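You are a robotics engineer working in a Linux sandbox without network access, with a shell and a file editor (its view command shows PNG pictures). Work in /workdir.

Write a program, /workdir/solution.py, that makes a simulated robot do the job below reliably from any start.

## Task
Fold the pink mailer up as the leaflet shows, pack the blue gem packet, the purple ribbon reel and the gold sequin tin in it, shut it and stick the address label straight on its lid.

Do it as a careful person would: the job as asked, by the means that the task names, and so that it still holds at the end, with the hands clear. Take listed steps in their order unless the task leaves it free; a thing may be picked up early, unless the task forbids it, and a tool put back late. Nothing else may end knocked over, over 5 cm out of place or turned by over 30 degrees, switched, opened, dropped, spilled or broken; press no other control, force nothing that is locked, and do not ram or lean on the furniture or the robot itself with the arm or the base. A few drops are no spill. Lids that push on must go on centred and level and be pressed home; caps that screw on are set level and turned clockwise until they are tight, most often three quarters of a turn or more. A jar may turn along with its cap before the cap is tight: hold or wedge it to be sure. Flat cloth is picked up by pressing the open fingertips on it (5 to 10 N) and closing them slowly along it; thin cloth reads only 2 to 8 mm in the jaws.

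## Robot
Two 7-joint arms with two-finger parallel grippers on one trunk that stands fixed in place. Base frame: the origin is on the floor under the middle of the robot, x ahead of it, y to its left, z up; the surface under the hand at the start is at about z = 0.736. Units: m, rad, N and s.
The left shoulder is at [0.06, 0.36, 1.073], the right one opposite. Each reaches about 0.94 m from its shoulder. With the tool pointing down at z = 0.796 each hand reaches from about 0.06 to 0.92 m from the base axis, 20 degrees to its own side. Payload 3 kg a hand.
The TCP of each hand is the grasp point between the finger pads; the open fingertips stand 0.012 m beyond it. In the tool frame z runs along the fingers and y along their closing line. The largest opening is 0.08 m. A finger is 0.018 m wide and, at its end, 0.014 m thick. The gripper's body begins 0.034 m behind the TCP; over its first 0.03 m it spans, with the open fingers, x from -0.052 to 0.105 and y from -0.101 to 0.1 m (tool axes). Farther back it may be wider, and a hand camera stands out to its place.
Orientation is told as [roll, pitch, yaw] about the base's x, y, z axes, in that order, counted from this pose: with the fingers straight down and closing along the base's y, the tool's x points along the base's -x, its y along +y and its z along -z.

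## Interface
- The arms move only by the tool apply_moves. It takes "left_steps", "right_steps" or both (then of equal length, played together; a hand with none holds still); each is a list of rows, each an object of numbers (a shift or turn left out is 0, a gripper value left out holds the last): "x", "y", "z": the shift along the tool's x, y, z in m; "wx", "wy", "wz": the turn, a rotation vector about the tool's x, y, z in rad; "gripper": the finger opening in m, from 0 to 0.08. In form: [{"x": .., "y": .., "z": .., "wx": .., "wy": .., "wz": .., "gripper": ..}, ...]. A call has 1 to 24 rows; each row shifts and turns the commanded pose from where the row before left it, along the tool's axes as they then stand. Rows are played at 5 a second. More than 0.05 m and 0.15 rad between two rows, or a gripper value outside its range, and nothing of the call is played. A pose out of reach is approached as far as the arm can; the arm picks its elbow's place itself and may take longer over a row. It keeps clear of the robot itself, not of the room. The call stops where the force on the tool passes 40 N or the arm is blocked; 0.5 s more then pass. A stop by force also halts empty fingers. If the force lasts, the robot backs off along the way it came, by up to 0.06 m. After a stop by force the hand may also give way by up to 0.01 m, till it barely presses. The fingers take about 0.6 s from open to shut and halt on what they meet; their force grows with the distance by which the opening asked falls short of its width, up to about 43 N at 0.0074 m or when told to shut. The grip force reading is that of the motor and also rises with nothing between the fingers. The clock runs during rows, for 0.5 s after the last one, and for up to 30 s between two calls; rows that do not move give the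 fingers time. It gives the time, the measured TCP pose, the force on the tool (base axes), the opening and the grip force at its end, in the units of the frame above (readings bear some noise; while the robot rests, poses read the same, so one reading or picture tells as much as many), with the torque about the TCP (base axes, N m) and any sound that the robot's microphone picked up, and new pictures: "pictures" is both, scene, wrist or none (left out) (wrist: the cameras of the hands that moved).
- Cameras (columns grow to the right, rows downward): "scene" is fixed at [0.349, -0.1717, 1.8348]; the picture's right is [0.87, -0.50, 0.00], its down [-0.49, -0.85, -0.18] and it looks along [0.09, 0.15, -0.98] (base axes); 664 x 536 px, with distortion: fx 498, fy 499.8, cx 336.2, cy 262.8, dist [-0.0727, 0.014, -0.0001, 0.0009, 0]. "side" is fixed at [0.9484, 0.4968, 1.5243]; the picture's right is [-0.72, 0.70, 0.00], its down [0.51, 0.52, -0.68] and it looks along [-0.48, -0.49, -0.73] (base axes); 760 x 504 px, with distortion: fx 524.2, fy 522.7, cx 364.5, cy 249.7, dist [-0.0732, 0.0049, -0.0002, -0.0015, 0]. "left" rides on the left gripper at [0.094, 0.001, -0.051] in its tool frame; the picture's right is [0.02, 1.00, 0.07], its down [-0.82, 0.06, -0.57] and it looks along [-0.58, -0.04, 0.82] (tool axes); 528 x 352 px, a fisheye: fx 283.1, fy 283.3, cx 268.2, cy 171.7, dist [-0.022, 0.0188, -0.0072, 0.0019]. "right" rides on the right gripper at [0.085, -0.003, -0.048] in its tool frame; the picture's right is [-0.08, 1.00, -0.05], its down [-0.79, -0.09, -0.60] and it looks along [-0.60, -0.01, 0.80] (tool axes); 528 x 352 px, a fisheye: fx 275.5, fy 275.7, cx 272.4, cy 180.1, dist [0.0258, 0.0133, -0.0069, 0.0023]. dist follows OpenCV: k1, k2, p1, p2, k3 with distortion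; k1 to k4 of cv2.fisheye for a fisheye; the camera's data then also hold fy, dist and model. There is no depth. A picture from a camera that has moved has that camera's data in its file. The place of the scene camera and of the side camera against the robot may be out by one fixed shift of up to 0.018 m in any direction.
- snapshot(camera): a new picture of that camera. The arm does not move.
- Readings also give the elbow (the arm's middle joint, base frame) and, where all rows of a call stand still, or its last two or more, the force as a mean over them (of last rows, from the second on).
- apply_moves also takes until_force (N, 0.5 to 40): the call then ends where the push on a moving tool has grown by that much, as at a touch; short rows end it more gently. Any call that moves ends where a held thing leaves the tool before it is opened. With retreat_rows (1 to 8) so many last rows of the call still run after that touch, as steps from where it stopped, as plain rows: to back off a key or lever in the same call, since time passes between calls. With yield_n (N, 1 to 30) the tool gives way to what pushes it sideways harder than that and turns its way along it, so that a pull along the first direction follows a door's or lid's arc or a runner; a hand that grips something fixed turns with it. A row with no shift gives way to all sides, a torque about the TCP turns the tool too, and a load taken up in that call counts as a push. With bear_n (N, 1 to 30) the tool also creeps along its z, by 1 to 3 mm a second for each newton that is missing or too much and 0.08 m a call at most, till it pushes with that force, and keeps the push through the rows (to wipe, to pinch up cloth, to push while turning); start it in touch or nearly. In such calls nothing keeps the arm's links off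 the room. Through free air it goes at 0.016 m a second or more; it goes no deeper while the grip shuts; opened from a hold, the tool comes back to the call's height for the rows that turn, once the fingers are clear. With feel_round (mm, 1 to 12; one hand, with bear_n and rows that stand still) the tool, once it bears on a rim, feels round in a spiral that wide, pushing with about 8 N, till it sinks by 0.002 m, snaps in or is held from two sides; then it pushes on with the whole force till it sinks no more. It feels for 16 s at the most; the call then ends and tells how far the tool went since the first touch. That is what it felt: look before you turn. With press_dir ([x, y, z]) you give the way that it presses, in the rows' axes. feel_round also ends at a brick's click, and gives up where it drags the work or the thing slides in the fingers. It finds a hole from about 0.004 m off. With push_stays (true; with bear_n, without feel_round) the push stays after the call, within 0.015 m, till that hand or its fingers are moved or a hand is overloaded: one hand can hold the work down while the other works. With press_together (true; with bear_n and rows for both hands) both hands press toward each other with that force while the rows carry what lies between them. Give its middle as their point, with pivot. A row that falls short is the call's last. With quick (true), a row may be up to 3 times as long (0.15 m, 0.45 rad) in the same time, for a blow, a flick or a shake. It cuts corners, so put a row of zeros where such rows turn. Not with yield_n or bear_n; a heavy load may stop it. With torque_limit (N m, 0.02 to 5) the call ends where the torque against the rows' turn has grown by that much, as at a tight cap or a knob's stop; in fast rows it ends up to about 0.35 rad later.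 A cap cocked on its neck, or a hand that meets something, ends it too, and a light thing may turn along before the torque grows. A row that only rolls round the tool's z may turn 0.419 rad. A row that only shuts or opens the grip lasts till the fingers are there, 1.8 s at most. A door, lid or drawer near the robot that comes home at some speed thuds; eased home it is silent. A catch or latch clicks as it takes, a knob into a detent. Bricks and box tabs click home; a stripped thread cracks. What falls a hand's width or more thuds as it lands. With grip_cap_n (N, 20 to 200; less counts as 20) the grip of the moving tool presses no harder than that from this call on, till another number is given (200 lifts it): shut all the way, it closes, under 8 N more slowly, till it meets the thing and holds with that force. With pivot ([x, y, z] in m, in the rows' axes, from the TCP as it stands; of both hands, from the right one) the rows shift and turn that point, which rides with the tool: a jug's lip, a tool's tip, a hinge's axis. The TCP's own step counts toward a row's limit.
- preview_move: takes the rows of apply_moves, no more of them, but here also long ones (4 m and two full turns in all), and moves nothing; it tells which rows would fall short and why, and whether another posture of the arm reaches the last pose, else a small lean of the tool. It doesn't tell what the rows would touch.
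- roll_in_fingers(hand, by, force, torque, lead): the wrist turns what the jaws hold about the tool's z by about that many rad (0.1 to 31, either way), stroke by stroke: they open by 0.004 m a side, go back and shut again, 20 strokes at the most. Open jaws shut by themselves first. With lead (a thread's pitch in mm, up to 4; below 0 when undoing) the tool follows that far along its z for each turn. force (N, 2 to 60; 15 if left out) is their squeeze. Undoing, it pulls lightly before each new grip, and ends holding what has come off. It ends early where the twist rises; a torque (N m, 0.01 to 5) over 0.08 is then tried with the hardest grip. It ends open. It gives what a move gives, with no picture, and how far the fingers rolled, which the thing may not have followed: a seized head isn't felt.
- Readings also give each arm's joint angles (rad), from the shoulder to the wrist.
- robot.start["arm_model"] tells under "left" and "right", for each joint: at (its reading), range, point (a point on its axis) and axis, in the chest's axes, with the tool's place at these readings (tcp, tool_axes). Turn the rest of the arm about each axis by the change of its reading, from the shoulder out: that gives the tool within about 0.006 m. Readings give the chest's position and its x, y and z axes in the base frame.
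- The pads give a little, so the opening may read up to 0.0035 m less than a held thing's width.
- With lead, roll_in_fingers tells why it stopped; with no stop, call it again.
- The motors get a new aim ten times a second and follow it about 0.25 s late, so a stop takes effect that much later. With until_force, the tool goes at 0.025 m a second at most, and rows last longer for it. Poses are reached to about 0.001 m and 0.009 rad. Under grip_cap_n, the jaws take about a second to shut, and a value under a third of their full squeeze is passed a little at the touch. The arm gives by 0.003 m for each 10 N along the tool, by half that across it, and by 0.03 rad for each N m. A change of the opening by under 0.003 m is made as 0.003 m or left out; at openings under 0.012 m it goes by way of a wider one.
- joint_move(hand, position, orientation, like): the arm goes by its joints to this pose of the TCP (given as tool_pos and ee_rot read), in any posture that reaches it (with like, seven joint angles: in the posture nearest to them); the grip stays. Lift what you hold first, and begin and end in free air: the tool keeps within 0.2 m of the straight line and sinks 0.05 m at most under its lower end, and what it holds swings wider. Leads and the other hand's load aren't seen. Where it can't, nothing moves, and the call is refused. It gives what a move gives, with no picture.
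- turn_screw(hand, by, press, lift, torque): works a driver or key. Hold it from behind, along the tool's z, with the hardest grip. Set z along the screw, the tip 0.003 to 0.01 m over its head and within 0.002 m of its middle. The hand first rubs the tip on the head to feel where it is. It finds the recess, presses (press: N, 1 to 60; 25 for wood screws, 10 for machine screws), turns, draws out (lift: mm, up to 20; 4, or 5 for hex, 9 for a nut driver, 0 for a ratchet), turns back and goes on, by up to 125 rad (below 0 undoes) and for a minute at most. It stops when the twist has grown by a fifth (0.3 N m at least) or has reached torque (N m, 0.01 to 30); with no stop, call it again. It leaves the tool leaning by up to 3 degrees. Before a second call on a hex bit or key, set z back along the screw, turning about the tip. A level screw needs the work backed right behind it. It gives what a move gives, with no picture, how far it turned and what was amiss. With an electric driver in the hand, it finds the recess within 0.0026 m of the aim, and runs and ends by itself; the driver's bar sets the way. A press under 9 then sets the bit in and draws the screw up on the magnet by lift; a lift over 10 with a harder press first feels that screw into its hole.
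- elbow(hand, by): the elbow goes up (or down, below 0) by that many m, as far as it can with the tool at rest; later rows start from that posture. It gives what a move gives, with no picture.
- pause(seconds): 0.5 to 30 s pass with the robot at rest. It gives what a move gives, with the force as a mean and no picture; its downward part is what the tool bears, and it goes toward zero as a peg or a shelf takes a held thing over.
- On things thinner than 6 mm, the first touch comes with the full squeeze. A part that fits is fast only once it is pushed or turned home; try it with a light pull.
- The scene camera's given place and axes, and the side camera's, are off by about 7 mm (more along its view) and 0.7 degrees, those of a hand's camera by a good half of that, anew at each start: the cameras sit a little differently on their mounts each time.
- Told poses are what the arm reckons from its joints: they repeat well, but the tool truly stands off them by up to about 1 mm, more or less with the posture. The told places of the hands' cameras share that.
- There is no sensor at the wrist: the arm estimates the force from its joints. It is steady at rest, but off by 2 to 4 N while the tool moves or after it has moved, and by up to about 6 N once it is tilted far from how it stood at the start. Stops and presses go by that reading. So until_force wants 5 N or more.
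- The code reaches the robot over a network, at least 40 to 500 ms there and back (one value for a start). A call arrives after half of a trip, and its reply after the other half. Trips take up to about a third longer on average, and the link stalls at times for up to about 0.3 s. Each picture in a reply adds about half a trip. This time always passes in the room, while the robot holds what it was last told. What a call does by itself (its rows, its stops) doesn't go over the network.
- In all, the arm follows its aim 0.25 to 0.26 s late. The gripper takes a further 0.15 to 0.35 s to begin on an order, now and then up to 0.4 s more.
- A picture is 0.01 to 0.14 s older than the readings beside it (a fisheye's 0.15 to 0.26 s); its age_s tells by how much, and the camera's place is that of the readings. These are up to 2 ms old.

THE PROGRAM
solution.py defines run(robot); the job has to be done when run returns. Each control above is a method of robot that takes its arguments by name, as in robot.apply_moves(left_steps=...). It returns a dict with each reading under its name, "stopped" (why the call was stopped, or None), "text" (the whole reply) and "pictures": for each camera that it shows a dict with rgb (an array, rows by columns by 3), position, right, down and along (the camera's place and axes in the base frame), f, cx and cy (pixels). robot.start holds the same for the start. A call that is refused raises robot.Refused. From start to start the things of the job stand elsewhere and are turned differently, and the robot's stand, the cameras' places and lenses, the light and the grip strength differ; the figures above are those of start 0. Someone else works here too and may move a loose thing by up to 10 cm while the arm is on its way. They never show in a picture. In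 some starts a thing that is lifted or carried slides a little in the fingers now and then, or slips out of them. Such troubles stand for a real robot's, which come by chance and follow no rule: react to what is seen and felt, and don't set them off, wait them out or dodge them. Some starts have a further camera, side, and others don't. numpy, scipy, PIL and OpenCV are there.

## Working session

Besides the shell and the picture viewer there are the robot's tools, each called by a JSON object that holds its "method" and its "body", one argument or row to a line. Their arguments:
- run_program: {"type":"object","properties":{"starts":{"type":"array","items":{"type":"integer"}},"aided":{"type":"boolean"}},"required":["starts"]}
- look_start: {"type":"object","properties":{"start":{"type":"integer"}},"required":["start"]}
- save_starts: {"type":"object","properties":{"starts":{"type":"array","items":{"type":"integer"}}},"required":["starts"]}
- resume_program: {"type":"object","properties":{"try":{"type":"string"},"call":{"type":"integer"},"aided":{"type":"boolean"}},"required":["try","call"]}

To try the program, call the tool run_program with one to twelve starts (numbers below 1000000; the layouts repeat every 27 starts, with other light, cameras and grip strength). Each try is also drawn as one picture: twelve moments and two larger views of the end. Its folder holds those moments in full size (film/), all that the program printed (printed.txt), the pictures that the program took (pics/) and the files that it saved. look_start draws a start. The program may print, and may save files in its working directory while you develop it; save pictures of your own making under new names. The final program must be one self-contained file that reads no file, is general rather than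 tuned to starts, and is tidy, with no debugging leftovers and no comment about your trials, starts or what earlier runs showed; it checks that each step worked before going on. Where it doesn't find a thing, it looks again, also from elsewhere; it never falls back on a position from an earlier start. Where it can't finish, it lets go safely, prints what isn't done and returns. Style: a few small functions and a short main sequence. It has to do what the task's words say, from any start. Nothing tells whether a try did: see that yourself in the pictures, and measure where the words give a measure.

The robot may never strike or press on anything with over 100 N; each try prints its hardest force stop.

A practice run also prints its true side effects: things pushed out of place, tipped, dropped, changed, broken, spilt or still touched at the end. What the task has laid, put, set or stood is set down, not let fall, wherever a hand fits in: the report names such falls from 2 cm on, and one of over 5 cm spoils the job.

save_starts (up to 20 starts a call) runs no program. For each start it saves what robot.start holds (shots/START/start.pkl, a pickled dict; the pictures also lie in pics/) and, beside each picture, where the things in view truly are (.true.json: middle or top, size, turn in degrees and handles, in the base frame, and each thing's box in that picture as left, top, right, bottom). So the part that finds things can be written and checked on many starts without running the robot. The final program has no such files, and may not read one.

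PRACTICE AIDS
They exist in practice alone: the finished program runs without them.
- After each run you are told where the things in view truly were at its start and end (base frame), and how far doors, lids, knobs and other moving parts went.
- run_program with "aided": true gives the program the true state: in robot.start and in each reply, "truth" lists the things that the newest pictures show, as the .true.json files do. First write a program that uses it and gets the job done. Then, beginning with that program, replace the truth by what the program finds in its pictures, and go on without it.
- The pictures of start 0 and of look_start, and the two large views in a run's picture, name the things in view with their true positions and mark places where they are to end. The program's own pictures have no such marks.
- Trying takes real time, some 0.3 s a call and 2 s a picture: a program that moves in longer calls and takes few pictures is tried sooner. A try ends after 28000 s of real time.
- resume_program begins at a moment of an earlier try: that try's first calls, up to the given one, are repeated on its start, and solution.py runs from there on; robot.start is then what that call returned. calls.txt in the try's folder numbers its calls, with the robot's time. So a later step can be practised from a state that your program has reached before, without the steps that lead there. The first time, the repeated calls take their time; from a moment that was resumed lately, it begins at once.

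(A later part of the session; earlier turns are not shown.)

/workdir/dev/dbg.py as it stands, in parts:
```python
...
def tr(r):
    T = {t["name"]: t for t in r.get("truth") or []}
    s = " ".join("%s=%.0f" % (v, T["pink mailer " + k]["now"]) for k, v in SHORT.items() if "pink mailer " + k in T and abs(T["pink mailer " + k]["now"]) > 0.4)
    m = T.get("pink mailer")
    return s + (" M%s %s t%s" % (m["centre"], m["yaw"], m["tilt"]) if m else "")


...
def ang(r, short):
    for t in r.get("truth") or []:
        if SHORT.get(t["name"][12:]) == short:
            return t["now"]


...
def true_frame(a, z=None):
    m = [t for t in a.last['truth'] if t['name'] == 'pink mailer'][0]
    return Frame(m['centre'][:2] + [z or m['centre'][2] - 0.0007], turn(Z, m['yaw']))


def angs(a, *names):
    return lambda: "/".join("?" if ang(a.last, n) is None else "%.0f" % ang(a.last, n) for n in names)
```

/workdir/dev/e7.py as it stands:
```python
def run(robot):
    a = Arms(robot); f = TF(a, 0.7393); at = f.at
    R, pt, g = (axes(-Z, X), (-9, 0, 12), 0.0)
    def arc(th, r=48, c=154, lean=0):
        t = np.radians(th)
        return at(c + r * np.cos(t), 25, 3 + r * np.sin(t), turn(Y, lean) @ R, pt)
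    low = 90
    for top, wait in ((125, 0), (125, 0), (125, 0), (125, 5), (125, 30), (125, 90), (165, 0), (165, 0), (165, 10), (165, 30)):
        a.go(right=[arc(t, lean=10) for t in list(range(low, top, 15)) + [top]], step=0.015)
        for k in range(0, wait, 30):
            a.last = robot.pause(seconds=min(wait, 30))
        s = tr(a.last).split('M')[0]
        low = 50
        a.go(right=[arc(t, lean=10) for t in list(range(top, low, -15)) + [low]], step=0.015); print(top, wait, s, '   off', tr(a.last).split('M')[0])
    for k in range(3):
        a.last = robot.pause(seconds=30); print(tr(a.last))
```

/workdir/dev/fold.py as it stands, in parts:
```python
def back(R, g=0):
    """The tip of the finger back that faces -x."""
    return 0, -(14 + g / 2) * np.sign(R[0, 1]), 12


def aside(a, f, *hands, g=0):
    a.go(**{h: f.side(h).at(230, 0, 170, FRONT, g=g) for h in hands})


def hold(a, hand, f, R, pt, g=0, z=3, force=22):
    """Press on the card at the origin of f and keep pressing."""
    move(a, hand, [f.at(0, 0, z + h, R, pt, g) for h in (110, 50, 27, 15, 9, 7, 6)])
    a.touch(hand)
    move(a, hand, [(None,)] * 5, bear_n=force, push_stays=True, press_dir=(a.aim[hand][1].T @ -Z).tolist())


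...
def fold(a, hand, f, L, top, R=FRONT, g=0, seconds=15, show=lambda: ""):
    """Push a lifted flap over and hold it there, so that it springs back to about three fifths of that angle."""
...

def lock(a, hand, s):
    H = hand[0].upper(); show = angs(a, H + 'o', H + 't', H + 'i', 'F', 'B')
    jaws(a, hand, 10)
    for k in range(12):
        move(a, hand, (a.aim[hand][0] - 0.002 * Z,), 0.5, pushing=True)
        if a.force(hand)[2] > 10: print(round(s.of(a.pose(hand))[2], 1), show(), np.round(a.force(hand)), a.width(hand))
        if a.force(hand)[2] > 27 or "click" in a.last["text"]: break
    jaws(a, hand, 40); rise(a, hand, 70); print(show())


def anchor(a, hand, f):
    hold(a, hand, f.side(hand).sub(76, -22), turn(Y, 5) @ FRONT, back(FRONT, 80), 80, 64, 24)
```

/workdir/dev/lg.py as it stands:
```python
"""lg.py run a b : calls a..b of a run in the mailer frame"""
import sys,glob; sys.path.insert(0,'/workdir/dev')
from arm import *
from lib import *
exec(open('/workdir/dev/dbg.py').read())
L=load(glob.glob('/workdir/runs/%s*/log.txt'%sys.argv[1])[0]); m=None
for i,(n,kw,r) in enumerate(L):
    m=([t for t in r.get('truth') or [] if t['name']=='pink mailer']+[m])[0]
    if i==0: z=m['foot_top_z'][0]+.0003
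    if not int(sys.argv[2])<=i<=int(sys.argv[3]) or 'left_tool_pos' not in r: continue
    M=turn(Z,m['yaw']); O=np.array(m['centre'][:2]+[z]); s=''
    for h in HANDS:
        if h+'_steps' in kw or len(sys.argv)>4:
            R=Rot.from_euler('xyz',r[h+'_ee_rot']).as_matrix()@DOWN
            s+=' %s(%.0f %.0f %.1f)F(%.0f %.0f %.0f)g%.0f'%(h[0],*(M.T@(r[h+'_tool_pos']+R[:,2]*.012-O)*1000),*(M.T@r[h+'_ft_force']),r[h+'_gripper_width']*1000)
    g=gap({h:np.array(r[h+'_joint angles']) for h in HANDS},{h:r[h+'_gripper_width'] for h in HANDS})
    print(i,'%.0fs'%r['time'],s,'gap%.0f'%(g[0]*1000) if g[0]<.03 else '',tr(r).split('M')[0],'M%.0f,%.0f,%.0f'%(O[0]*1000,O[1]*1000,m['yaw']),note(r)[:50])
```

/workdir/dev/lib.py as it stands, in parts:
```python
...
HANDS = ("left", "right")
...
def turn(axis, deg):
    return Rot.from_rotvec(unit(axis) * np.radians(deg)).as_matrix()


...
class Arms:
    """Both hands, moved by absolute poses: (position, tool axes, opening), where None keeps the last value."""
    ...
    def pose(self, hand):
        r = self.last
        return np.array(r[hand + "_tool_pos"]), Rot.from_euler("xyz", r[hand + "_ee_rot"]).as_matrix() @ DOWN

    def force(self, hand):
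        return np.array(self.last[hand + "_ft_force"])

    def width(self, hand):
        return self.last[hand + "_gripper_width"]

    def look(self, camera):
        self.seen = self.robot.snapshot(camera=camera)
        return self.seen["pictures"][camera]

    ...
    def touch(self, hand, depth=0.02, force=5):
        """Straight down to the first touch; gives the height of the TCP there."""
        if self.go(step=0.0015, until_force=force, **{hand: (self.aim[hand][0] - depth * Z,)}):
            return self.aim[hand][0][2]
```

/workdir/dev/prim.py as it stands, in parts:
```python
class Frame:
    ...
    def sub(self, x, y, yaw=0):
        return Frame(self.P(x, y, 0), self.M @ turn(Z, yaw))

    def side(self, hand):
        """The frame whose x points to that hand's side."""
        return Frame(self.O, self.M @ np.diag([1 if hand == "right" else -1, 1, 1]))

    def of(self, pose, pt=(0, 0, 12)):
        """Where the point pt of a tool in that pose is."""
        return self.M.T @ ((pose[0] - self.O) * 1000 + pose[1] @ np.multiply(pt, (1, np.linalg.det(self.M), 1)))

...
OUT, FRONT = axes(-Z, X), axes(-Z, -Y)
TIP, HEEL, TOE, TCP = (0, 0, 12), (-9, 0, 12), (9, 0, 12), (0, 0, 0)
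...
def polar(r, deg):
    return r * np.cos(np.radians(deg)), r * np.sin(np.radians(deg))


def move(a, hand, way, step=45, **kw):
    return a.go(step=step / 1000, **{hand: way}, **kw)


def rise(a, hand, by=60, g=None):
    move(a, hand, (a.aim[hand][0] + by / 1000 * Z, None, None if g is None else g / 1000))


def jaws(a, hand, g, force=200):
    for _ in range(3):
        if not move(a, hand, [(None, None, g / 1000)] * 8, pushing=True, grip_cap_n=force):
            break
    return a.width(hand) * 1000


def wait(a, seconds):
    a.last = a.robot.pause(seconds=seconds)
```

```bash
cd /workdir && tail -22 runs/053_start15/calls.txt | tr '\n' ';'; python3 dev/lg.py 053 30 44 | cut -c1-150; cat > dev/e16.py <<'E'

def run(robot):
    a = Arms(robot); hand = 'left'; s = true_frame(a, .7393).side(hand)
    show = angs(a, 'Lo', 'Lt', 'Li', 'F', 'B')
    def say(t): print(t, np.round(s.of(a.pose(hand)), 1), show(), np.round(s.M.T @ a.force(hand)), a.width(hand))
    say('0')
    jaws(a, hand, 0, 20); say('squeeze')
    p = a.aim[hand][0]
    for k in (3, 6, -3, -6, 0):
        move(a, hand, (p + k * 0.001 * s.M @ X,), 1, pushing=True); say('x%d' % k)
    jaws(a, hand, 0, 200); say('squeeze')
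    for k in (3, 6, -3, -6, 0):
        move(a, hand, (p + k * 0.001 * s.M @ Y,), 1, pushing=True); say('y%d' % k)
E
dev/mk prim.py fold.py dbg.py e16.py
```

```text
253 665.0 s apply_moves;254 667.9 s apply_moves;255 669.4 s apply_moves;256 670.9 s apply_moves;257 672.5 s apply_moves;258 674.0 s apply_moves;259 675.5 s apply_moves;260 677.0 s apply_moves;261 678.6 s apply_moves;262 680.1 s apply_moves;263 681.6 s apply_moves;264 683.2 s apply_moves;265 687.0 s apply_moves;266 688.1 s apply_moves;267 689.3 s apply_moves;268 690.8 s apply_moves;269 691.0 s snapshot;270 694.6 s apply_moves;271 696.8 s apply_moves;272 698.6 s apply_moves;273 698.8 s snapshot;274 700.1 s pause;30 659s  l(-83 -13 26.8)F(4 0 0)g17 gap16 F=90 lfe=90 lbe=90 rbe=90 Lo=90 Lt=38 Li=129 Ro=90 Rt=94 Ri=86  M536,-20,-96 
31 662s  l(-85 -13 26.1)F(2 -3 0)g11 gap19 F=90 lfe=90 lbe=90 rbe=90 Lo=90 Lt=53 Li=123 Ro=90 Rt=94 Ri=86  M536,-19,-96 
32 665s  l(-86 -13 25.9)F(-3 -3 0)g9 gap19 lfe=90 lbe=90 rbe=90 Lo=90 Lt=58 Li=121 Ro=90 Rt=94 Ri=86 rw=-1  M536,-19,-96 
33 668s  l(-85 -13 25.9)F(-0 0 1)g11 gap19 F=90 lfe=90 lbe=90 rbe=90 Lo=90 Lt=54 Li=122 Ro=90 Rt=94 Ri=86  M536,-19,-96 
34 669s  l(-85 -13 25.2)F(1 -0 1)g11 gap19 F=90 lfe=90 lbe=90 rbe=90 Lo=90 Lt=55 Li=122 Ro=90 Rt=94 Ri=86  M536,-19,-96 
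35 671s  l(-85 -13 23.0)F(0 -1 3)g11 gap19 F=90 lfe=90 lbe=90 rbe=90 Lo=90 Lt=56 Li=121 Ro=90 Rt=94 Ri=86  M536,-19,-96 
36 672s  l(-85 -14 21.7)F(0 -1 3)g10 gap18 F=90 lfe=90 lbe=90 rbe=90 Lo=90 Lt=57 Li=121 Ro=90 Rt=94 Ri=86  M536,-19,-96 
37 674s  l(-85 -13 20.7)F(-2 -4 8)g10 gap18 F=90 lfe=90 lbe=90 rbe=90 Lo=90 Lt=57 Li=120 Ro=90 Rt=94 Ri=86  M536,-19,-96 
38 676s  l(-85 -13 20.6)F(-1 -5 12)g10 gap18 F=90 lfe=90 lbe=90 rbe=90 Lo=90 Lt=58 Li=120 Ro=90 Rt=94 Ri=86  M536,-19,-96 
39 677s  l(-85 -13 20.4)F(-2 -6 14)g11 gap18 F=90 lfe=90 lbe=90 rbe=90 Lo=90 Lt=59 Li=119 Ro=90 Rt=94 Ri=86  M536,-19,-96 
40 679s  l(-85 -13 19.8)F(-3 -8 19)g11 gap18 F=90 lfe=90 lbe=90 rbe=90 Lo=90 Lt=65 Li=113 Ro=90 Rt=94 Ri=86  M536,-19,-96 
41 680s  l(-85 -13 19.2)F(-3 -9 21)g11 gap18 F=90 lfe=90 lbe=90 rbe=90 Lo=90 Lt=70 Li=108 Ro=90 Rt=94 Ri=86  M536,-19,-96 
42 682s  l(-85 -13 19.2)F(-4 -11 27)g11 gap18 F=90 lfe=90 lbe=90 rbe=90 Lo=90 Lt=71 Li=107 Ro=90 Rt=94 Ri=86  M536,-19,-96 
43 683s  l(-85 -13 19.2)F(-5 -13 32)g11 gap18 F=90 lfe=90 lbe=90 rbe=90 Lo=90 Lt=70 Li=107 Ro=90 Rt=94 Ri=86  M536,-19,-96 
44 687s  l(-85 -13 20.8)F(-0 -0 2)g40 gap20 F=90 lfe=90 lbe=90 rbe=90 Lo=90 Lt=54 Li=106 Ro=90 Rt=94 Ri=86  M536,-19,-96 
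```

{"method": "resume_program", "body": {
  "try": "053_start15",
  "call": 263,
  "aided": true
}}

```text
start 15: the program ran to its end; ended at 705 s after 12 calls; force stops 0; side effects: kit box right roll is still touched; kit box left side is still touched; kit box left inner is still touched; kit box left roll is still touched; picture: runs/054_start15/film.png
truly, at the start (base frame, m): pink mailer middle [0.526, -0.018, 0.74], turned -92.0 degrees; blue gem packet middle [0.582, 0.26, 0.748], turned -102.0 degrees; pink mailer inside top [0.53, -0.018, 0.742], turned -92.0 degrees; purple ribbon reel middle [0.324, 0.202, 0.747], turned 98.0 degrees; gold sequin tin middle [0.605, -0.264, 0.746], turned -97.0 degrees; address label middle [0.654, -0.375, 0.814], turned -94.0 degrees; label feeder middle [0.702, -0.379, 0.776], turned -94.0 degrees; pink mailer left inner wall middle [0.532, 0.168, 0.74], turned to -0.0 degrees (shut 90.0, open 0.0); pink mailer left wall top middle [0.531, 0.135, 0.74], turned to -0.0 degrees (shut 90.0, open 0.0); pink mailer left outer wall middle [0.53, 0.101, 0.74], turned to -0.0 degrees (shut 90.0, open 0.0); pink mailer right inner wall middle [0.521, -0.204, 0.74], turned to -0.0 degrees (shut 90.0, open 0.0); pink mailer left back ear middle [0.61, 0.087, 0.74], turned to 0.0 degrees (shut 90.0, open 0.0); pink mailer left front ear middle [0.449, 0.092, 0.74], turned to -0.0 degrees (shut 90.0, open 0.0); pink mailer right wall top middle [0.522, -0.171, 0.74], turned to -0.0 degrees (shut 90.0, open 0.0); pink mailer right back ear middle [0.604, -0.128, 0.74], turned to 0.0 degrees (shut 90.0, open 0.0); pink mailer right outer wall middle [0.523, -0.137, 0.74], turned to -0.0 degrees (shut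 90.0, open 0.0)
truly, at the end (base frame, m): pink mailer middle [0.537, -0.019, 0.74], turned -96.0 degrees; blue gem packet middle [0.582, 0.267, 0.748], turned -101.0 degrees; purple ribbon reel middle [0.324, 0.202, 0.747], turned 98.0 degrees; gold sequin tin middle [0.605, -0.264, 0.746], turned -97.0 degrees; address label middle [0.654, -0.375, 0.814], turned -94.0 degrees; pink mailer left outer wall middle [0.546, 0.069, 0.771], turned to 90.2 degrees (shut 90.0, open 0.0); pink mailer left inner wall middle [0.545, 0.062, 0.773], turned to 102.3 degrees (shut 90.0, open 0.0); pink mailer left front ear middle [0.517, 0.069, 0.769], turned to 89.7 degrees (shut 90.0, open 0.0); pink mailer left wall top middle [0.546, 0.065, 0.802], turned to 78.0 degrees (shut 90.0, open 0.0); pink mailer left back ear middle [0.576, 0.062, 0.77], turned to 89.7 degrees (shut 90.0, open 0.0); pink mailer right wall top middle [0.528, -0.103, 0.801], turned to 94.0 degrees (shut 90.0, open 0.0); pink mailer right outer wall middle [0.527, -0.107, 0.771], turned to 90.4 degrees (shut 90.0, open 0.0); pink mailer right inner wall middle [0.528, -0.1, 0.771], turned to 86.3 degrees (shut 90.0, open 0.0); pink mailer right back ear middle [0.557, -0.107, 0.77], turned to 90.1 degrees (shut 90.0, open 0.0); pink mailer right lid wing middle [0.582, -0.124, 0.851], turned to -0.9 degrees (shut 90.0, open 0.0); pink mailer front wall middle [0.485, -0.013, 0.771], turned to 90.0 degrees (shut 90.0, open 0.0)
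truly, parts that move: pink mailer left inner wall turns from 90 (shut) to 0 (open) degrees: -0 at the start, -0 to 141.3 on the way, 102.3 at the end; pink mailer left wall top turns from 90 (shut) to 0 (open) degrees: -0 at the start, -2.3 to 78 on the way, 78 at the end; pink mailer left outer wall turns from 90 (shut) to 0 (open) degrees: -0 at the start, -0 to 90.6 on the way, 90.2 at the end; pink mailer right inner wall turns from 90 (shut) to 0 (open) degrees: -0 at the start, -0 to 86.5 on the way, 86.3 at the end; pink mailer left back ear turns from 90 (shut) to 0 (open) degrees: 0 at the start, 0 to 91 on the way, 89.7 at the end; pink mailer left front ear turns from 90 (shut) to 0 (open) degrees: -0 at the start, -0 to 91 on the way, 89.7 at the end; pink mailer right wall top turns from 90 (shut) to 0 (open) degrees: -0 at the start, -0 to 94 on the way, 94 at the end; pink mailer right back ear turns from 90 (shut) to 0 (open) degrees: 0 at the start, 0 to 90.4 on the way, 90.1 at the end
0 [ 84.9 -12.5  19.3] 90/71/107/90/? [  4. -11.  27.] 0.0112
squeeze [ 85.2 -12.5  19.2] 90/70/108/90/? [  5. -10.  27.] 0.0106
x3 [ 85.2 -12.5  19.2] 90/70/108/90/? [-1. -8. 25.] 0.0104
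x6 [ 85.9 -12.6  18.9] 90/73/107/?/? [-7. -7. 24.] 0.0094
x-3 [ 85.6 -12.4  18.7] 90/75/105/?/? [12. -9. 28.] 0.0094
x-6 [ 85.5 -12.3  18.6] 90/76/104/?/? [ 18. -11.  30.] 0.0094
x0 [ 85.5 -12.2  18.5] 90/77/104/?/? [ 5. -9. 27.] 0.0094
squeeze [ 85.5 -12.2  18.5] 90/77/103/?/? [ 5. -8. 27.] 0.0094
y3 [ 85.3 -12.2  18.5] 90/77/103/?/? [  7. -16.  30.] 0.0094
y6 [ 85.1 -10.3  18.5] 90/78/103/?/? [  7. -17.  30.] 0.0094
y-3 [ 85.3 -10.3  18.5] 90/78/102/?/? [ 5.  5. 23.] 0.0094
y-6 [ 85.6 -12.   18.6] 90/78/102/?/? [ 5.  9. 22.] 0.0094
y0 [ 85.5 -12.1  18.5] 90/78/102/?/? [ 6. -7. 27.] 0.0094
```

```bash
cd /workdir && python3 - <<'E'
s=open('dev/fold.py').read()
i=s.index("def lock"); j=s.index("def anchor")
s=s[:i]+'''def lock(a, hand, s):
    H = hand[0].upper(); show = angs(a, H + 'o', H + 't', H + 'i', 'F', 'B')
    def say(t): print(t, np.round(s.of(a.pose(hand)), 1), show(), np.round(s.M.T @ a.force(hand)), a.width(hand), a.last[hand + '_gripper_force'])
    jaws(a, hand, 14); jaws(a, hand, 8.6); say('8.6')
    a.touch(hand, 0.012, 7); say('touch')
    for k in range(4):
        p = a.aim[hand][0]
        move(a, hand, [(p + d / 1000 * s.M @ X,) for d in (0, 0, 0, 1, 2, 3, 4, 5, 3, 1, -1, -2, 0, 2, 2)], bear_n=22 + 2 * k); say('bear')
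        if "click" in a.last["text"]: break
    jaws(a, hand, 40); rise(a, hand, 70); print(show())


'''+s[j:]
open('dev/fold.py','w').write(s)
E
cat > dev/e17.py <<'E'

def run(robot):
    a = Arms(robot); f = true_frame(a, .7393); now = lambda: true_frame(a, f.O[2])
    rise(a, 'right', 60); aside(a, f, 'right')
    lock(a, 'left', now().side('left')); print(tr(a.last))
    assert ang(a.last, 'Lt') > 70
    print('# anchor2'); anchor(a, 'left', now()); a.look('left'); wait(a, .5); print(tr(a.last)); a.look('side')
E
dev/mk prim.py fold.py dbg.py e17.py
```

```text
(no output)
```

{"method": "resume_program", "body": {
  "try": "053_start15",
  "call": 253,
  "aided": true
}}

```text
start 15: the program crashed; ended at 695 s after 11 calls; force stops 0; side effects: none; picture: runs/055_start15/film.png
truly, at the start (base frame, m): pink mailer middle [0.526, -0.018, 0.74], turned -92.0 degrees; blue gem packet middle [0.582, 0.26, 0.748], turned -102.0 degrees; pink mailer inside top [0.53, -0.018, 0.742], turned -92.0 degrees; purple ribbon reel middle [0.324, 0.202, 0.747], turned 98.0 degrees; gold sequin tin middle [0.605, -0.264, 0.746], turned -97.0 degrees; address label middle [0.654, -0.375, 0.814], turned -94.0 degrees; label feeder middle [0.702, -0.379, 0.776], turned -94.0 degrees; pink mailer left inner wall middle [0.532, 0.168, 0.74], turned to -0.0 degrees (shut 90.0, open 0.0); pink mailer left wall top middle [0.531, 0.135, 0.74], turned to -0.0 degrees (shut 90.0, open 0.0); pink mailer left outer wall middle [0.53, 0.101, 0.74], turned to -0.0 degrees (shut 90.0, open 0.0); pink mailer right inner wall middle [0.521, -0.204, 0.74], turned to -0.0 degrees (shut 90.0, open 0.0); pink mailer left back ear middle [0.61, 0.087, 0.74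], turned to 0.0 degrees (shut 90.0, open 0.0); pink mailer left front ear middle [0.449, 0.092, 0.74], turned to -0.0 degrees (shut 90.0, open 0.0); pink mailer right wall top middle [0.522, -0.171, 0.74], turned to -0.0 degrees (shut 90.0, open 0.0); pink mailer right back ear middle [0.604, -0.128, 0.74], turned to 0.0 degrees (shut 90.0, open 0.0); pink mailer right outer wall middle [0.523, -0.137, 0.74], turned to -0.0 degrees (shut 90.0, open 0.0)
truly, at the end (base frame, m): pink mailer middle [0.538, -0.013, 0.75], turned -95.0 degrees; blue gem packet middle [0.582, 0.267, 0.748], turned -101.0 degrees; pink mailer inside top [0.542, -0.013, 0.752], turned -95.0 degrees; purple ribbon reel middle [0.324, 0.202, 0.747], turned 98.0 degrees; gold sequin tin middle [0.605, -0.264, 0.746], turned -97.0 degrees; address label middle [0.654, -0.375, 0.814], turned -94.0 degrees; pink mailer left inner wall middle [0.545, 0.06, 0.819], turned to 83.3 degrees (shut 90.0, open 0.0); pink mailer left wall top middle [0.548, 0.09, 0.822], turned to 34.7 degrees (shut 90.0, open 0.0); pink mailer left outer wall middle [0.547, 0.083, 0.79], turned to 67.3 degrees (shut 90.0, open 0.0); pink mailer left front ear middle [0.517, 0.071, 0.789], turned to 88.5 degrees (shut 90.0, open 0.0); pink mailer left back ear middle [0.576, 0.066, 0.789], turned to 87.8 degrees (shut 90.0, open 0.0); pink mailer left lid wing middle [0.602, 0.068, 0.872], turned to 0.2 degrees (shut 90.0, open 0.0); pink mailer front wall middle [0.487, -0.011, 0.78], turned to 90.1 degrees (shut 90.0, open 0.0); pink mailer back wall middle [0.59, -0.021, 0.781], turned to 87.9 degrees (shut 90.0, open 0.0); pink mailer lid middle [0.593, -0.03, 0.86], turned to -0.4 degrees (shut 90.0, open 0.0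); pink mailer right lid wing middle [0.584, -0.129, 0.849], turned to -0.9 degrees (shut 90.0, open 0.0)
truly, parts that move: pink mailer left inner wall turns from 90 (shut) to 0 (open) degrees: -0 at the start, -0 to 141.3 on the way, 83.3 at the end; pink mailer left wall top turns from 90 (shut) to 0 (open) degrees: -0 at the start, -2.3 to 61.7 on the way, 34.7 at the end; pink mailer left outer wall turns from 90 (shut) to 0 (open) degrees: -0 at the start, -0 to 90.6 on the way, 67.3 at the end; pink mailer right inner wall turns from 90 (shut) to 0 (open) degrees: -0 at the start, -0 to 86.3 on the way, 86.3 at the end; pink mailer left back ear turns from 90 (shut) to 0 (open) degrees: 0 at the start, 0 to 91 on the way, 87.8 at the end; pink mailer left front ear turns from 90 (shut) to 0 (open) degrees: -0 at the start, -0 to 91 on the way, 88.5 at the end; pink mailer right wall top turns from 90 (shut) to 0 (open) degrees: -0 at the start, -0 to 94 on the way, 93.1 at the end; pink mailer right back ear turns from 90 (shut) to 0 (open) degrees: 0 at the start, 0 to 90.4 on the way, 90 at the end
8.6 [ 84.  -14.2  26.6] 90/58/121/90/88 [ 0.  0. -0.] 0.0088 37.0
touch [ 84.1 -14.1  25.9] 90/58/121/90/88 [-0.  0.  0.] 0.0088 37.0
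bear [ 84.3 -13.4  25.4] 90/60/120/90/88 [-0. -6. 21.] 0.0089 36.9
bear [ 85.1 -12.7  25.3] 90/60/119/90/88 [-2. -7. 24.] 0.0089 36.9
bear [ 85.8 -12.   25. ] 90/61/119/90/88 [-4. -5. 25.] 0.0089 37.9
bear [ 87.4 -11.1  24.9] 90/62/118/90/88 [-4. -6. 26.] 0.0089 36.8
71/35/84/90/88
F=90 B=88 lfe=88 lbe=88 Lo=71 Lt=35 Li=84 rw=-1 M[0.539, -0.008, 0.752] -96.0 t8
Traceback (most recent call last):
  File "solution.py", line 422, in run
    assert ang(a.last, 'Lt') > 70
           ^^^^^^^^^^^^^^^^^^^^^^
AssertionError
```

```bash
cd /workdir && python3 - <<'E'
s=open('dev/fold.py').read()
i=s.index("    jaws(a, hand, 14); jaws(a, hand, 8.6)"); j=s.index("def anchor")
s=s[:i]+'''    for k in range(3):
        jaws(a, hand, 0, 20); jaws(a, hand, 9.8); say('9.8')
        move(a, hand, (a.aim[hand][0] + (21.5 - s.of(a.pose(hand))[2]) / 1000 * Z,), 1)
        for j in range(2):
            p = a.aim[hand][0]
            move(a, hand, [(p + d / 1000 * s.M @ X,) for d in (0, 0, 0, 1, 2, 3, 4, 5, 3, 1, -1, -2, 0, 2, 2)], bear_n=22 + 4 * j); say('bear')
            if a.last.get("heard"): break
        if a.last.get("heard"): break
    else: raise SystemExit
    jaws(a, hand, 40); rise(a, hand, 70); print(show())


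'''+s[j:]
open('dev/fold.py','w').write(s)
E
dev/mk prim.py fold.py dbg.py e17.py
```

```text
(no output)
```

{"method": "resume_program", "body": {
  "try": "053_start15",
  "call": 253,
  "aided": true
}}

```text
start 15: the program ran to its end; ended at 712 s after 17 calls; force stops 0; side effects: kit box left inner is still touched; kit box left roll is still touched; picture: runs/056_start15/film.png
truly, at the start (base frame, m): pink mailer middle [0.526, -0.018, 0.74], turned -92.0 degrees; blue gem packet middle [0.582, 0.26, 0.748], turned -102.0 degrees; pink mailer inside top [0.53, -0.018, 0.742], turned -92.0 degrees; purple ribbon reel middle [0.324, 0.202, 0.747], turned 98.0 degrees; gold sequin tin middle [0.605, -0.264, 0.746], turned -97.0 degrees; address label middle [0.654, -0.375, 0.814], turned -94.0 degrees; label feeder middle [0.702, -0.379, 0.776], turned -94.0 degrees; pink mailer left inner wall middle [0.532, 0.168, 0.74], turned to -0.0 degrees (shut 90.0, open 0.0); pink mailer left wall top middle [0.531, 0.135, 0.74], turned to -0.0 degrees (shut 90.0, open 0.0); pink mailer left outer wall middle [0.53, 0.101, 0.74], turned to -0.0 degrees (shut 90.0, open 0.0); pink mailer right inner wall middle [0.521, -0.204, 0.74], turned to -0.0 degrees (shut 90.0, open 0.0); pink mailer left back ear middle [0.61, 0.087, 0.74], turned to 0.0 degrees (shut 90.0, open 0.0); pink mailer left front ear middle [0.449, 0.092, 0.74], turned to -0.0 degrees (shut 90.0, open 0.0); pink mailer right wall top middle [0.522, -0.171, 0.74], turned to -0.0 degrees (shut 90.0, open 0.0); pink mailer right back ear middle [0.604, -0.128, 0.74], turned to 0.0 degrees (shut 90.0, open 0.0); pink mailer right outer wall middle [0.523, -0.137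, 0.74], turned to -0.0 degrees (shut 90.0, open 0.0)
truly, at the end (base frame, m): pink mailer middle [0.541, -0.015, 0.744], turned -96.0 degrees; blue gem packet middle [0.582, 0.267, 0.748], turned -101.0 degrees; pink mailer inside top [0.545, -0.015, 0.746], turned -96.0 degrees; purple ribbon reel middle [0.324, 0.202, 0.747], turned 98.0 degrees; gold sequin tin middle [0.605, -0.264, 0.746], turned -97.0 degrees; address label middle [0.654, -0.375, 0.814], turned -94.0 degrees; pink mailer left outer wall middle [0.551, 0.074, 0.771], turned to 89.6 degrees (shut 90.0, open 0.0); pink mailer left inner wall middle [0.55, 0.068, 0.772], turned to 87.5 degrees (shut 90.0, open 0.0); pink mailer left front ear middle [0.522, 0.074, 0.769], turned to 89.4 degrees (shut 90.0, open 0.0); pink mailer left wall top middle [0.55, 0.072, 0.801], turned to 93.0 degrees (shut 90.0, open 0.0); pink mailer left back ear middle [0.579, 0.068, 0.77], turned to 89.4 degrees (shut 90.0, open 0.0); pink mailer front wall middle [0.49, -0.008, 0.774], turned to 90.1 degrees (shut 90.0, open 0.0); pink mailer left lid wing middle [0.605, 0.083, 0.851], turned to 0.2 degrees (shut 90.0, open 0.0); pink mailer back wall middle [0.593, -0.019, 0.775], turned to 89.3 degrees (shut 90.0, open 0.0); pink mailer lid middle [0.594, -0.016, 0.855], turned to -0.4 degrees (shut 90.0, open 0.0); pink mailer right lid wing middle [0.584, -0.115, 0.859], turned to -0.9 degrees (shut 90.0, open 0.0)
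truly, parts that move: pink mailer left inner wall turns from 90 (shut) to 0 (open) degrees: -0 at the start, -0 to 122 on the way, 87.5 at the end; pink mailer left wall top turns from 90 (shut) to 0 (open) degrees: -0 at the start, -0 to 93 on the way, 93 at the end; pink mailer left outer wall turns from 90 (shut) to 0 (open) degrees: -0 at the start, -0 to 90.5 on the way, 89.6 at the end; pink mailer right inner wall turns from 90 (shut) to 0 (open) degrees: -0 at the start, -0 to 86.3 on the way, 86.3 at the end; pink mailer left back ear turns from 90 (shut) to 0 (open) degrees: 0 at the start, 0 to 90 on the way, 89.4 at the end; pink mailer left front ear turns from 90 (shut) to 0 (open) degrees: -0 at the start, -0 to 90 on the way, 89.4 at the end; pink mailer right wall top turns from 90 (shut) to 0 (open) degrees: -0 at the start, -0 to 94 on the way, 93.1 at the end; pink mailer right back ear turns from 90 (shut) to 0 (open) degrees: 0 at the start, 0 to 90 on the way, 90 at the end
9.8 [ 85.4 -14.2  26.7] 90/57/122/90/88 [ 1. -0. -1.] 0.0088 30.3
bear [ 84.5 -12.8  25.9] 90/60/119/90/88 [ 0. -6. 22.] 0.0089 30.5
bear [ 85.  -12.3  25.7] 90/61/118/90/88 [-2. -5. 24.] 0.0089 30.6
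9.8 [ 85.2 -11.6  22.9] 90/55/122/90/88 [ 0. -1.  1.] 0.0106 3.6
  ! t=691 stopped in row 2 (left hand): the held thing left the tool; the commanded pose is now the measured one
bear [ 87.5 -10.7  19.1] 90/73/107/90/88 [ 1. -4. 22.] 0.0092 36.9
bear [ 89. -10.  19.] 90/75/105/90/88 [-2. -4. 27.] 0.0094 37.3
9.8 [ 89.  -10.1  19.3] 90/73/106/90/88 [ 1. -2.  5.] 0.0106 0.7
  ! t=705 heard: click
bear [90.9 -9.6 17.1] 90/92/88/90/89 [-3. -1. 21.] 0.0108 1.2
bear [91.7 -9.3 16.9] 90/93/88/90/89 [-5. -2. 25.] 0.011 2.7
```

```bash
cd /workdir && python3 - <<'E'
import json
L=[json.loads(l) for l in open('/workdir/runs/056_start15/log.txt')]
for n,kw,r in L:
    if 'click' in r['text']: print({k:v for k,v in r.items() if 'click' in str(v) and k!='text'}, [l for l in r['text'].split('\n') if 'click' in l])
    print(r['time'], r.get('heard'), r['left_gripper_width'], r['left_gripper_force'], kw.get('left_steps',[{}])[0].get('gripper'), kw.get('grip_cap_n'))
E
tail -3 runs/056_start15/calls.txt; sed -n '/^def lock/,/^def anchor/p' dev/fold.py
```

```text
665.0 None 0.0089 17.1 None None
666.1 None 0.0089 16.9 None None
667.5 None 0.009 17.1 None None
670.6 None 0.009 17.2 0.0 20
673.8 None 0.0088 30.3 0.009800000000000001 200
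675.7 None 0.0089 30.4 None None
679.4 None 0.0089 30.5 None None
683.1 None 0.0089 30.6 None None
685.5 None 0.009 18.8 0.0 20
688.9 None 0.0106 3.6 0.009800000000000001 200
690.8 None 0.0092 36.7 None None
694.5 None 0.0092 36.9 None None
698.2 None 0.0094 37.3 None None
700.6 None 0.0094 19.2 0.0 20
703.5 None 0.0106 0.7 0.009800000000000001 200
{'heard': 'click'} ['heard: click']
704.8 click 0.0104 0.0 None None
708.6 None 0.0108 1.2 None None
712.3 None 0.011 2.7 None None
268 704.8 s apply_moves
269 708.6 s apply_moves
270 712.3 s apply_moves
def lock(a, hand, s):
    H = hand[0].upper(); show = angs(a, H + 'o', H + 't', H + 'i', 'F', 'B')
    def say(t): print(t, np.round(s.of(a.pose(hand)), 1), show(), np.round(s.M.T @ a.force(hand)), a.width(hand), a.last[hand + '_gripper_force'])
    for k in range(3):
        jaws(a, hand, 0, 20); jaws(a, hand, 9.8); say('9.8')
        move(a, hand, (a.aim[hand][0] + (21.5 - s.of(a.pose(hand))[2]) / 1000 * Z,), 1)
        for j in range(2):
            p = a.aim[hand][0]
            move(a, hand, [(p + d / 1000 * s.M @ X,) for d in (0, 0, 0, 1, 2, 3, 4, 5, 3, 1, -1, -2, 0, 2, 2)], bear_n=22 + 4 * j); say('bear')
            if a.last.get("heard"): break
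        if a.last.get("heard"): break
    else: raise SystemExit
    jaws(a, hand, 40); rise(a, hand, 70); print(show())


def anchor(a, hand, f):
```

```bash
cd /workdir
cat > dev/lid.py <<'E'


def brace(a, hand, f):
    """Hold the box down by the front end of a side wall, clear of the lid's sweep."""
    hold(a, hand, f.side(hand).sub(83, -42), turn(Y, 6) @ turn(X, 42) @ FRONT, (9,) + back(FRONT, 80)[1:], 80, 64, 20)


def wing(a, hand, s):
    def at(t, z=122, over=0):
        x, y = np.add(polar(40, t), polar(1.5 + abs(polar(9, t)[0]), t - 90))
        return s.at(77 + x, 53 - y + over, z, turn(X, np.interp(t, (45, 120), (0, 18))) @ turn(Y, 28) @ FRONT, back(FRONT, 80), 80)
    show = angs(a, hand[0] + 'w', 'lid')
    move(a, hand, [s.at(170, 40, 200, turn(Y, 28) @ FRONT, back(FRONT, 80), 80), at(-12, 170), at(-12, 135), at(-12)])
    move(a, hand, [at(t) for t in np.linspace(-12, 70, 14)]); print(show(), end=' ')
    move(a, hand, [at(t) for t in np.linspace(70, 150, 14)] + [at(150)]); print(show(), end=' ')
    for over in (6, 12):
        move(a, hand, at(150, over=over), 3); print(show(), end=' ')
    wait(a, 15); a.look(hand)
    move(a, hand, [at(t) for t in np.linspace(150, 65, 10)] + [at(65, 200)]); print('>', show())


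def corner(lid, tuck, r, off=0):
    """y and z of the point r along the tuck flap and off its outer face."""
    z, y = np.sum([polar(99.5, lid), polar(r, lid + tuck), polar(off, lid + tuck + 90)], 0)
    return 52 - y, 62.7 + z


def crease_tuck(a, hand, s):
    def at(t, g=None, r=24):
        return s.at(35, *corner(-25 * t, 85 * t, r), turn(X, 60 * t) @ OUT, TIP, g)
    show = angs(a, 'lid', 'tuck')
    move(a, hand, [s.at(150, 0, 260, OUT, g=50), at(0, 50, 90), at(0, 50, 40), at(0, 50)]); a.look(hand)
    print(jaws(a, hand, 0, 30))
    move(a, hand, [at(t) for t in np.linspace(0, 1, 20)], pushing=True); print(show(), a.force(hand))
    wait(a, 15)
    move(a, hand, s.at(35, *corner(0, 50, 24), turn(X, 50) @ OUT), 5, pushing=True); print(show(), a.force(hand))
    jaws(a, hand, 56); print(show())
    move(a, hand, s.at(35, *corner(0, 50, 90), turn(X, 50) @ OUT), 20)


def shut(a, hand, s):
    front, rear = [(0, k * 28 * np.sign(OUT[1, 1]), 12) for k in (-1, 1)]
    show = angs(a, 'lid', 'tuck', 'rw')

    def at(lid, tuck, up=0):
        y, z = corner(lid, tuck, 30, 1.5) if lid + tuck > 90 else np.add(corner(lid, tuck, 44, 1.5), (14, 0))
        return s.at(35, y, z + up, turn(X, max(lid - 56, 0)) @ OUT, front, 56)
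    move(a, hand, [at(0, 50, 70), at(-5, 45, 30), at(-5, 45, 5)]); a.look(hand)
    for way in ([(0, 55), (5, 65), (10, 78)], [(15, 90), (22, 100)], [(30, 106), (40, 110), (50, 112)], [(56, 111), (62, 109), (68, 105)]):
        move(a, hand, [at(*w) for w in way], 3, pushing=True); print(way[-1], show(), np.round(a.force(hand)))
    a.look(hand)

    def on_lid(lid, tilt):
        z, y = np.add(polar(47, lid), polar(1.5, lid - 90))
        return s.at(35, 52 - y, 62.7 + z, turn(X, tilt) @ OUT, (0, 38 * np.sign(OUT[1, 1]), 12), 76)
    move(a, hand, [on_lid(69, 10)], 2, pushing=True); print(show(), np.round(a.force(hand)))
    for lid in (78, 84, 88, 90, 92, 94):
        move(a, hand, on_lid(lid, -3), 2, pushing=True); print(lid, show(), np.round(a.force(hand)))
    wait(a, 15)
    rise(a, hand, 60); print(show()); wait(a, 5); print(show()); a.look('side')
E
cat > dev/e18.py <<'E'

def run(robot):
    a = Arms(robot); f = true_frame(a, .7393); now = lambda: true_frame(a, f.O[2])
    jaws(a, 'left', 30); rise(a, 'left', 80); aside(a, f, *HANDS)
    print('# brace R'); brace(a, 'right', now()); a.look('left'); print(tr(a.last))
    print('# wing L'); wing(a, 'left', now().side('left')); print(tr(a.last))
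    rise(a, 'right', 60); aside(a, f, *HANDS)
    print('# brace L'); brace(a, 'left', now()); a.look('right'); print(tr(a.last))
    print('# wing R'); wing(a, 'right', now()); print(tr(a.last))
    print('# tuck'); crease_tuck(a, 'right', now()); print(tr(a.last))
    print('# shut'); shut(a, 'right', now()); print(tr(a.last))
E
dev/mk prim.py fold.py lid.py dbg.py e18.py; python3 dev/mock.py 15 .541 -.015 -96
```

```text
             gap  258 (8, 8)@3 joint (0.55, 'r4', 3) low 216 ymin -0.49 leaflet 0.00
brace R      gap  170 (8, 8)@4 joint (0.0, 'r7', 4) low  14 ymin -0.65 leaflet 0.00 SHORT (0.128, 4)
wing L       gap   90 (8, 8)@10 joint (0.0, 'r7', 8) low  14 ymin -0.69 leaflet 0.10
brace L      gap  172 (8, 8)@18 joint (0.19, 'l5', 19) low  14 ymin -0.69 leaflet 0.00 SHORT (0.014, 18)
wing R       gap   90 (8, 8)@29 joint (0.19, 'l5', 22) low  14 ymin -0.72 leaflet 0.05
tuck         gap   22 (5, 8)@37 joint (0.19, 'l5', 30) low  14 ymin -0.69 leaflet 0.07
shut         gap   25 (5, 8)@38 joint (0.19, 'l5', 38) low  14 ymin -0.58 leaflet 0.08
```

```bash
cd /workdir && python3 - <<'E'
s=open('dev/lid.py').read()
s=s.replace("f.side(hand).sub(83, -42), turn(Y, 6) @ turn(X, 42) @ FRONT, (9,) + back(FRONT, 80)[1:], 80, 64, 20)","f.side(hand).sub(84, -30), turn(Y, 24) @ OUT, (-9, -47, 12), 80, 66.5, 22, 12)")
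open('dev/lid.py','w').write(s)
s=open('dev/fold.py').read()
s=s.replace("z=3, force=22):","z=3, force=22, slant=0):").replace("(a.aim[hand][1].T @ -Z)","(a.aim[hand][1].T @ f.M @ turn(Y, slant) @ -Z)")
open('dev/fold.py','w').write(s)
E
dev/mk prim.py fold.py lid.py dbg.py e18.py; python3 dev/mock.py 15 .541 -.015 -96
```

```text
             gap  258 (8, 8)@3 joint (0.55, 'r4', 3) low 216 ymin -0.49 leaflet 0.00
brace R      gap  167 (8, 5)@6 joint (0.42, 'r4', 4) low  54 ymin -0.49 leaflet 0.00
wing L       gap  108 (6, 5)@10 joint (0.42, 'r4', 17) low  54 ymin -0.49 leaflet 0.10
brace L      gap  199 (8, 8)@18 joint (0.08, 'l7', 19) low  54 ymin -0.49 leaflet 0.01
wing R       gap  113 (8, 8)@24 joint (0.08, 'l7', 22) low  54 ymin -0.49 leaflet 0.05
tuck         gap   73 (8, 8)@35 joint (0.08, 'l7', 30) low  54 ymin -0.49 leaflet 0.07
shut         gap   43 (6, 5)@51 joint (0.08, 'l7', 38) low  54 ymin -0.46 leaflet 0.08
```

{"method": "resume_program", "body": {
  "try": "056_start15",
  "call": 270,
  "aided": true
}}

```text
start 15: the program ran to its end; ended at 891 s after 55 calls; force stops 0; side effects: kit box left side is still touched; kit box left roll is still touched; picture: runs/057_start15/film.png
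truly, at the start (base frame, m): pink mailer middle [0.526, -0.018, 0.74], turned -92.0 degrees; blue gem packet middle [0.582, 0.26, 0.748], turned -102.0 degrees; pink mailer inside top [0.53, -0.018, 0.742], turned -92.0 degrees; purple ribbon reel middle [0.324, 0.202, 0.747], turned 98.0 degrees; gold sequin tin middle [0.605, -0.264, 0.746], turned -97.0 degrees; address label middle [0.654, -0.375, 0.814], turned -94.0 degrees; label feeder middle [0.702, -0.379, 0.776], turned -94.0 degrees; pink mailer left inner wall middle [0.532, 0.168, 0.74], turned to -0.0 degrees (shut 90.0, open 0.0); pink mailer left wall top middle [0.531, 0.135, 0.74], turned to -0.0 degrees (shut 90.0, open 0.0); pink mailer left outer wall middle [0.53, 0.101, 0.74], turned to -0.0 degrees (shut 90.0, open 0.0); pink mailer right inner wall middle [0.521, -0.204, 0.74], turned to -0.0 degrees (shut 90.0, open 0.0); pink mailer left back ear middle [0.61, 0.087, 0.74], turned to 0.0 degrees (shut 90.0, open 0.0); pink mailer left front ear middle [0.449, 0.092, 0.74], turned to -0.0 degrees (shut 90.0, open 0.0); pink mailer right wall top middle [0.522, -0.171, 0.74], turned to -0.0 degrees (shut 90.0, open 0.0); pink mailer right back ear middle [0.604, -0.128, 0.74], turned to 0.0 degrees (shut 90.0, open 0.0); pink mailer right outer wall middle [0.523, -0.137, 0.74], turned to -0.0 degrees (shut 90.0, open 0.0)
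truly, at the end (base frame, m): pink mailer middle [0.541, -0.015, 0.74], turned -99.0 degrees; blue gem packet middle [0.582, 0.267, 0.748], turned -101.0 degrees; pink mailer inside top [0.545, -0.015, 0.742], turned -99.0 degrees; purple ribbon reel middle [0.324, 0.202, 0.747], turned 98.0 degrees; gold sequin tin middle [0.605, -0.264, 0.746], turned -97.0 degrees; address label middle [0.654, -0.375, 0.814], turned -94.0 degrees; pink mailer tuck flap middle [0.488, -0.006, 0.852], turned to 56.8 degrees (shut 90.0, open 0.0); pink mailer left front ear middle [0.527, 0.074, 0.769], turned to 89.9 degrees (shut 90.0, open 0.0); pink mailer lid middle [0.552, -0.016, 0.831], turned to 52.4 degrees (shut 90.0, open 0.0); pink mailer left lid wing middle [0.551, 0.061, 0.814], turned to 91.0 degrees (shut 90.0, open 0.0); pink mailer left wall top middle [0.555, 0.069, 0.801], turned to 91.4 degrees (shut 90.0, open 0.0); pink mailer right lid wing middle [0.526, -0.09, 0.814], turned to 90.6 degrees (shut 90.0, open 0.0); pink mailer left outer wall middle [0.555, 0.072, 0.771], turned to 90.1 degrees (shut 90.0, open 0.0); pink mailer left inner wall middle [0.554, 0.065, 0.772], turned to 87.9 degrees (shut 90.0, open 0.0); pink mailer right wall top middle [0.528, -0.099, 0.801], turned to 92.8 degrees (shut 90.0, open 0.0); pink mailer front wall middle [0.491, -0.007, 0.771], turned to 90.6 degrees (shut 90.0, open 0.0)
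truly, parts that move: pink mailer left inner wall turns from 90 (shut) to 0 (open) degrees: -0 at the start, -0 to 122 on the way, 87.9 at the end; pink mailer left wall top turns from 90 (shut) to 0 (open) degrees: -0 at the start, -0 to 93 on the way, 91.4 at the end; pink mailer left outer wall turns from 90 (shut) to 0 (open) degrees: -0 at the start, -0 to 90.5 on the way, 90.1 at the end; pink mailer right inner wall turns from 90 (shut) to 0 (open) degrees: -0 at the start, -0 to 86.5 on the way, 86.5 at the end; pink mailer left back ear turns from 90 (shut) to 0 (open) degrees: 0 at the start, 0 to 90 on the way, 89.9 at the end; pink mailer left front ear turns from 90 (shut) to 0 (open) degrees: -0 at the start, -0 to 90 on the way, 89.9 at the end; pink mailer right wall top turns from 90 (shut) to 0 (open) degrees: -0 at the start, -0 to 94 on the way, 92.8 at the end; pink mailer right back ear turns from 90 (shut) to 0 (open) degrees: 0 at the start, 0 to 90 on the way, 89.4 at the end
# brace R
F=90 B=89 lfe=89 rbe=90 Lt=92 Ro=90 Rt=93 Ri=86 rw=-1 M[0.541, -0.013, 0.74] -96.0 t0
# wing L
66/? 151/-1 154/-3 156/-5 > 91/?
F=90 rfe=90 rbe=90 Lt=92 Ro=90 Rt=93 Ri=86 lw=91 rw=-1 M[0.543, -0.012, 0.74] -96.0 t0
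# brace L
F=90 B=89 lfe=90 lbe=90 Lo=90 Lt=92 Li=88 lid=-1 lw=91 rw=-1 M[0.543, -0.012, 0.74] -97.0 t0
# wing R
64/? 149/? 152/? 153/-6 > 91/?
F=90 lfe=90 lbe=90 Lo=90 Lt=92 Li=88 Rt=93 lw=91 rw=91 M[0.546, -0.013, 0.74] -96.0 t0
# tuck
2.8
-16/81 [-4.2 -0.8  5.6]
-2/51 [-1.8  4.3 -1.8]
-4/47
F=90 B=91 lfe=90 Lo=90 Lt=91 Li=88 lid=-4 lw=91 rw=91 tuck=47 M[0.546, -0.013, 0.74] -96.0 t0
# shut
(10, 78) 9/80/91 [-2.  2.  4.]
(22, 100) 19/104/91 [-2.  3.  2.]
(50, 112) 26/118/91 [-1. -2. 13.]
(68, 105) 56/119/91 [3. 5. 6.]
59/94/91 [3. 2. 2.]
78 70/67/91 [-0. -0.  3.]
84 78/67/91 [-3. -1.  5.]
88 82/67/91 [-3.  2.  4.]
90 83/64/91 [-2. -1.  4.]
92 84/60/91 [-3.  0.  7.]
94 85/57/91 [-3. -1. 10.]
52/57/91
52/57/91
F=91 lfe=90 Lo=90 Lt=91 Li=88 Rt=93 lid=52 lw=91 rw=91 tuck=57 M[0.541, -0.015, 0.74] -99.0 t0
```

```bash
cd /workdir && python3 dev/lg.py 057 37 46 both | sed 's/lfe=.. //; s/lbe=.. //' | cut -c1-170; ls runs/057_start15/pics; grep -n "" runs/057_start15/calls.txt | sed -n '306,316p' | tr '\n' ';'
```

```text
37 841s  l(-92 -74 59.7)F(-1 -2 21)g79 r(35 -17 219.9)F(-3 -1 -2)g56  F=90 B=91 Lo=90 Lt=91 Li=88 lid=-4 lw=91 rw=91 tuck=47  M546,-13,-96 
38 843s  l(-92 -74 59.7)F(-1 -2 23)g79 r(34 73 199.9)F(-1 -1 0)g56  F=90 B=91 Lo=90 Lt=91 Li=88 lid=-4 lw=91 rw=91 tuck=47  M546,-13,-96 
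40 848s  l(-92 -74 59.7)F(-1 -2 23)g79 r(35 32 162.0)F(-2 -2 4)g56  F=90 Lo=90 Lt=91 Li=88 Rt=93 lid=9 lw=91 rw=91 tuck=80  M546,-13,-96 
41 852s  l(-92 -74 59.7)F(-1 -1 22)g79 r(34 18 139.6)F(-3 -2 2)g56  F=90 Lo=90 Lt=91 Li=88 Rt=93 lid=19 lw=91 rw=91 tuck=104  M546,-13,-96 
42 856s  l(-90 -76 59.7)F(-1 -2 22)g79 r(33 1 105.3)F(2 -1 13)g57  Lo=90 Lt=91 Li=88 Rt=93 Ri=86 lid=26 lw=91 rw=91 tuck=118  M544,-14,-98 
43 859s  l(-90 -76 59.7)F(-1 -3 22)g79 r(33 -11 79.1)F(-5 2 6)g57  F=90 rfe=89 Lt=91 Rt=93 Ri=86 lid=56 lw=91 rw=91 tuck=119  M544,-14,-98 
45 861s  l(-90 -75 59.6)F(-1 -3 22)g79 r(34 -21 76.3)F(-2 2 2)g77  F=90 rfe=89 Lt=91 Rt=93 Ri=86 lid=59 lw=91 rw=91 tuck=94  M541,-15,-99 
46 862s  l(-90 -75 59.6)F(-1 -2 22)g79 r(33 -25 78.2)F(1 -0 3)g76  F=90 rfe=90 Lt=91 Rt=93 Ri=86 lid=70 lw=91 rw=91 tuck=67  M541,-15,-99 
330_left.json
330_left.png
338_left.json
338_left.png
345_right.json
345_right.png
353_right.json
353_right.png
356_right.json
356_right.png
365_right.json
365_right.png
370_right.json
370_right.png
382_side.json
382_side.png
306:306 839.3 s apply_moves;307:307 840.9 s apply_moves;308:308 843.4 s apply_moves;309:309 843.6 s snapshot;310:310 848.5 s apply_moves;311:311 851.9 s apply_moves;312:312 856.1 s apply_moves;313:313 858.8 s apply_moves;314:314 859.0 s snapshot;315:315 861.3 s apply_moves;316:316 862.4 s apply_moves;
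```

```bash
cd /workdir && python3 - <<'E'
s=open('dev/lid.py').read()
s=s[:s.index("def shut")]+'''def shut(a, hand, s):
    show = angs(a, 'lid', 'tuck', 'rw')

    def at(lid, tuck):
        y, z = corner(lid, tuck, 0)
        slope = np.tan(np.radians(180 - lid - tuck))
        deep = (43 - 1.5 / np.cos(np.radians(lid))) / (np.tan(np.radians(lid)) + slope)
        return s.at(20, y - deep * slope + 21, z - deep, OUT, TIP, 44)
    move(a, hand, [s.at(20, 10, 260, OUT, g=44), s.at(20, 48, 225, OUT), s.at(20, 48, 205, OUT)])
    move(a, hand, [s.at(20, 46, 188, OUT), s.at(20, 32, 170, OUT)], 3, pushing=True); print(show())
    for way in ([(12, 85), (20, 100)], [(28, 108), (35, 112)], [(44, 115), (52, 116)], [(56, 116), (60, 115), (64, 111)], [(70, 107), (76, 102)], [(82, 97), (86, 94), (89, 91)]):
        move(a, hand, [at(*w) for w in way], 3, pushing=True); print(way[-1], show(), np.round(a.force(hand)))
    for k in range(6):
        move(a, hand, (a.aim[hand][0] - 0.002 * Z,), 1, pushing=True); print(show(), np.round(a.force(hand)))
        if a.force(hand)[2] > 15: break
    rise(a, hand, 60); print(show()); wait(a, 15); print(show()); a.look('side'); a.look(hand)
'''
open('dev/lid.py','w').write(s)
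E
cat > dev/e19.py <<'E'

def run(robot):
    a = Arms(robot); f = true_frame(a, .7393); now = lambda: true_frame(a, f.O[2])
    print('# shut'); shut(a, 'right', now()); print(tr(a.last))
E
dev/mk prim.py fold.py lid.py dbg.py e19.py; python3 dev/mock.py 15 .541 -.015 -96
```

```text
shut         gap  131 (8, 8)@1 joint (0.68, 'l4', 1) low  99 ymin -0.49 leaflet 0.06
```

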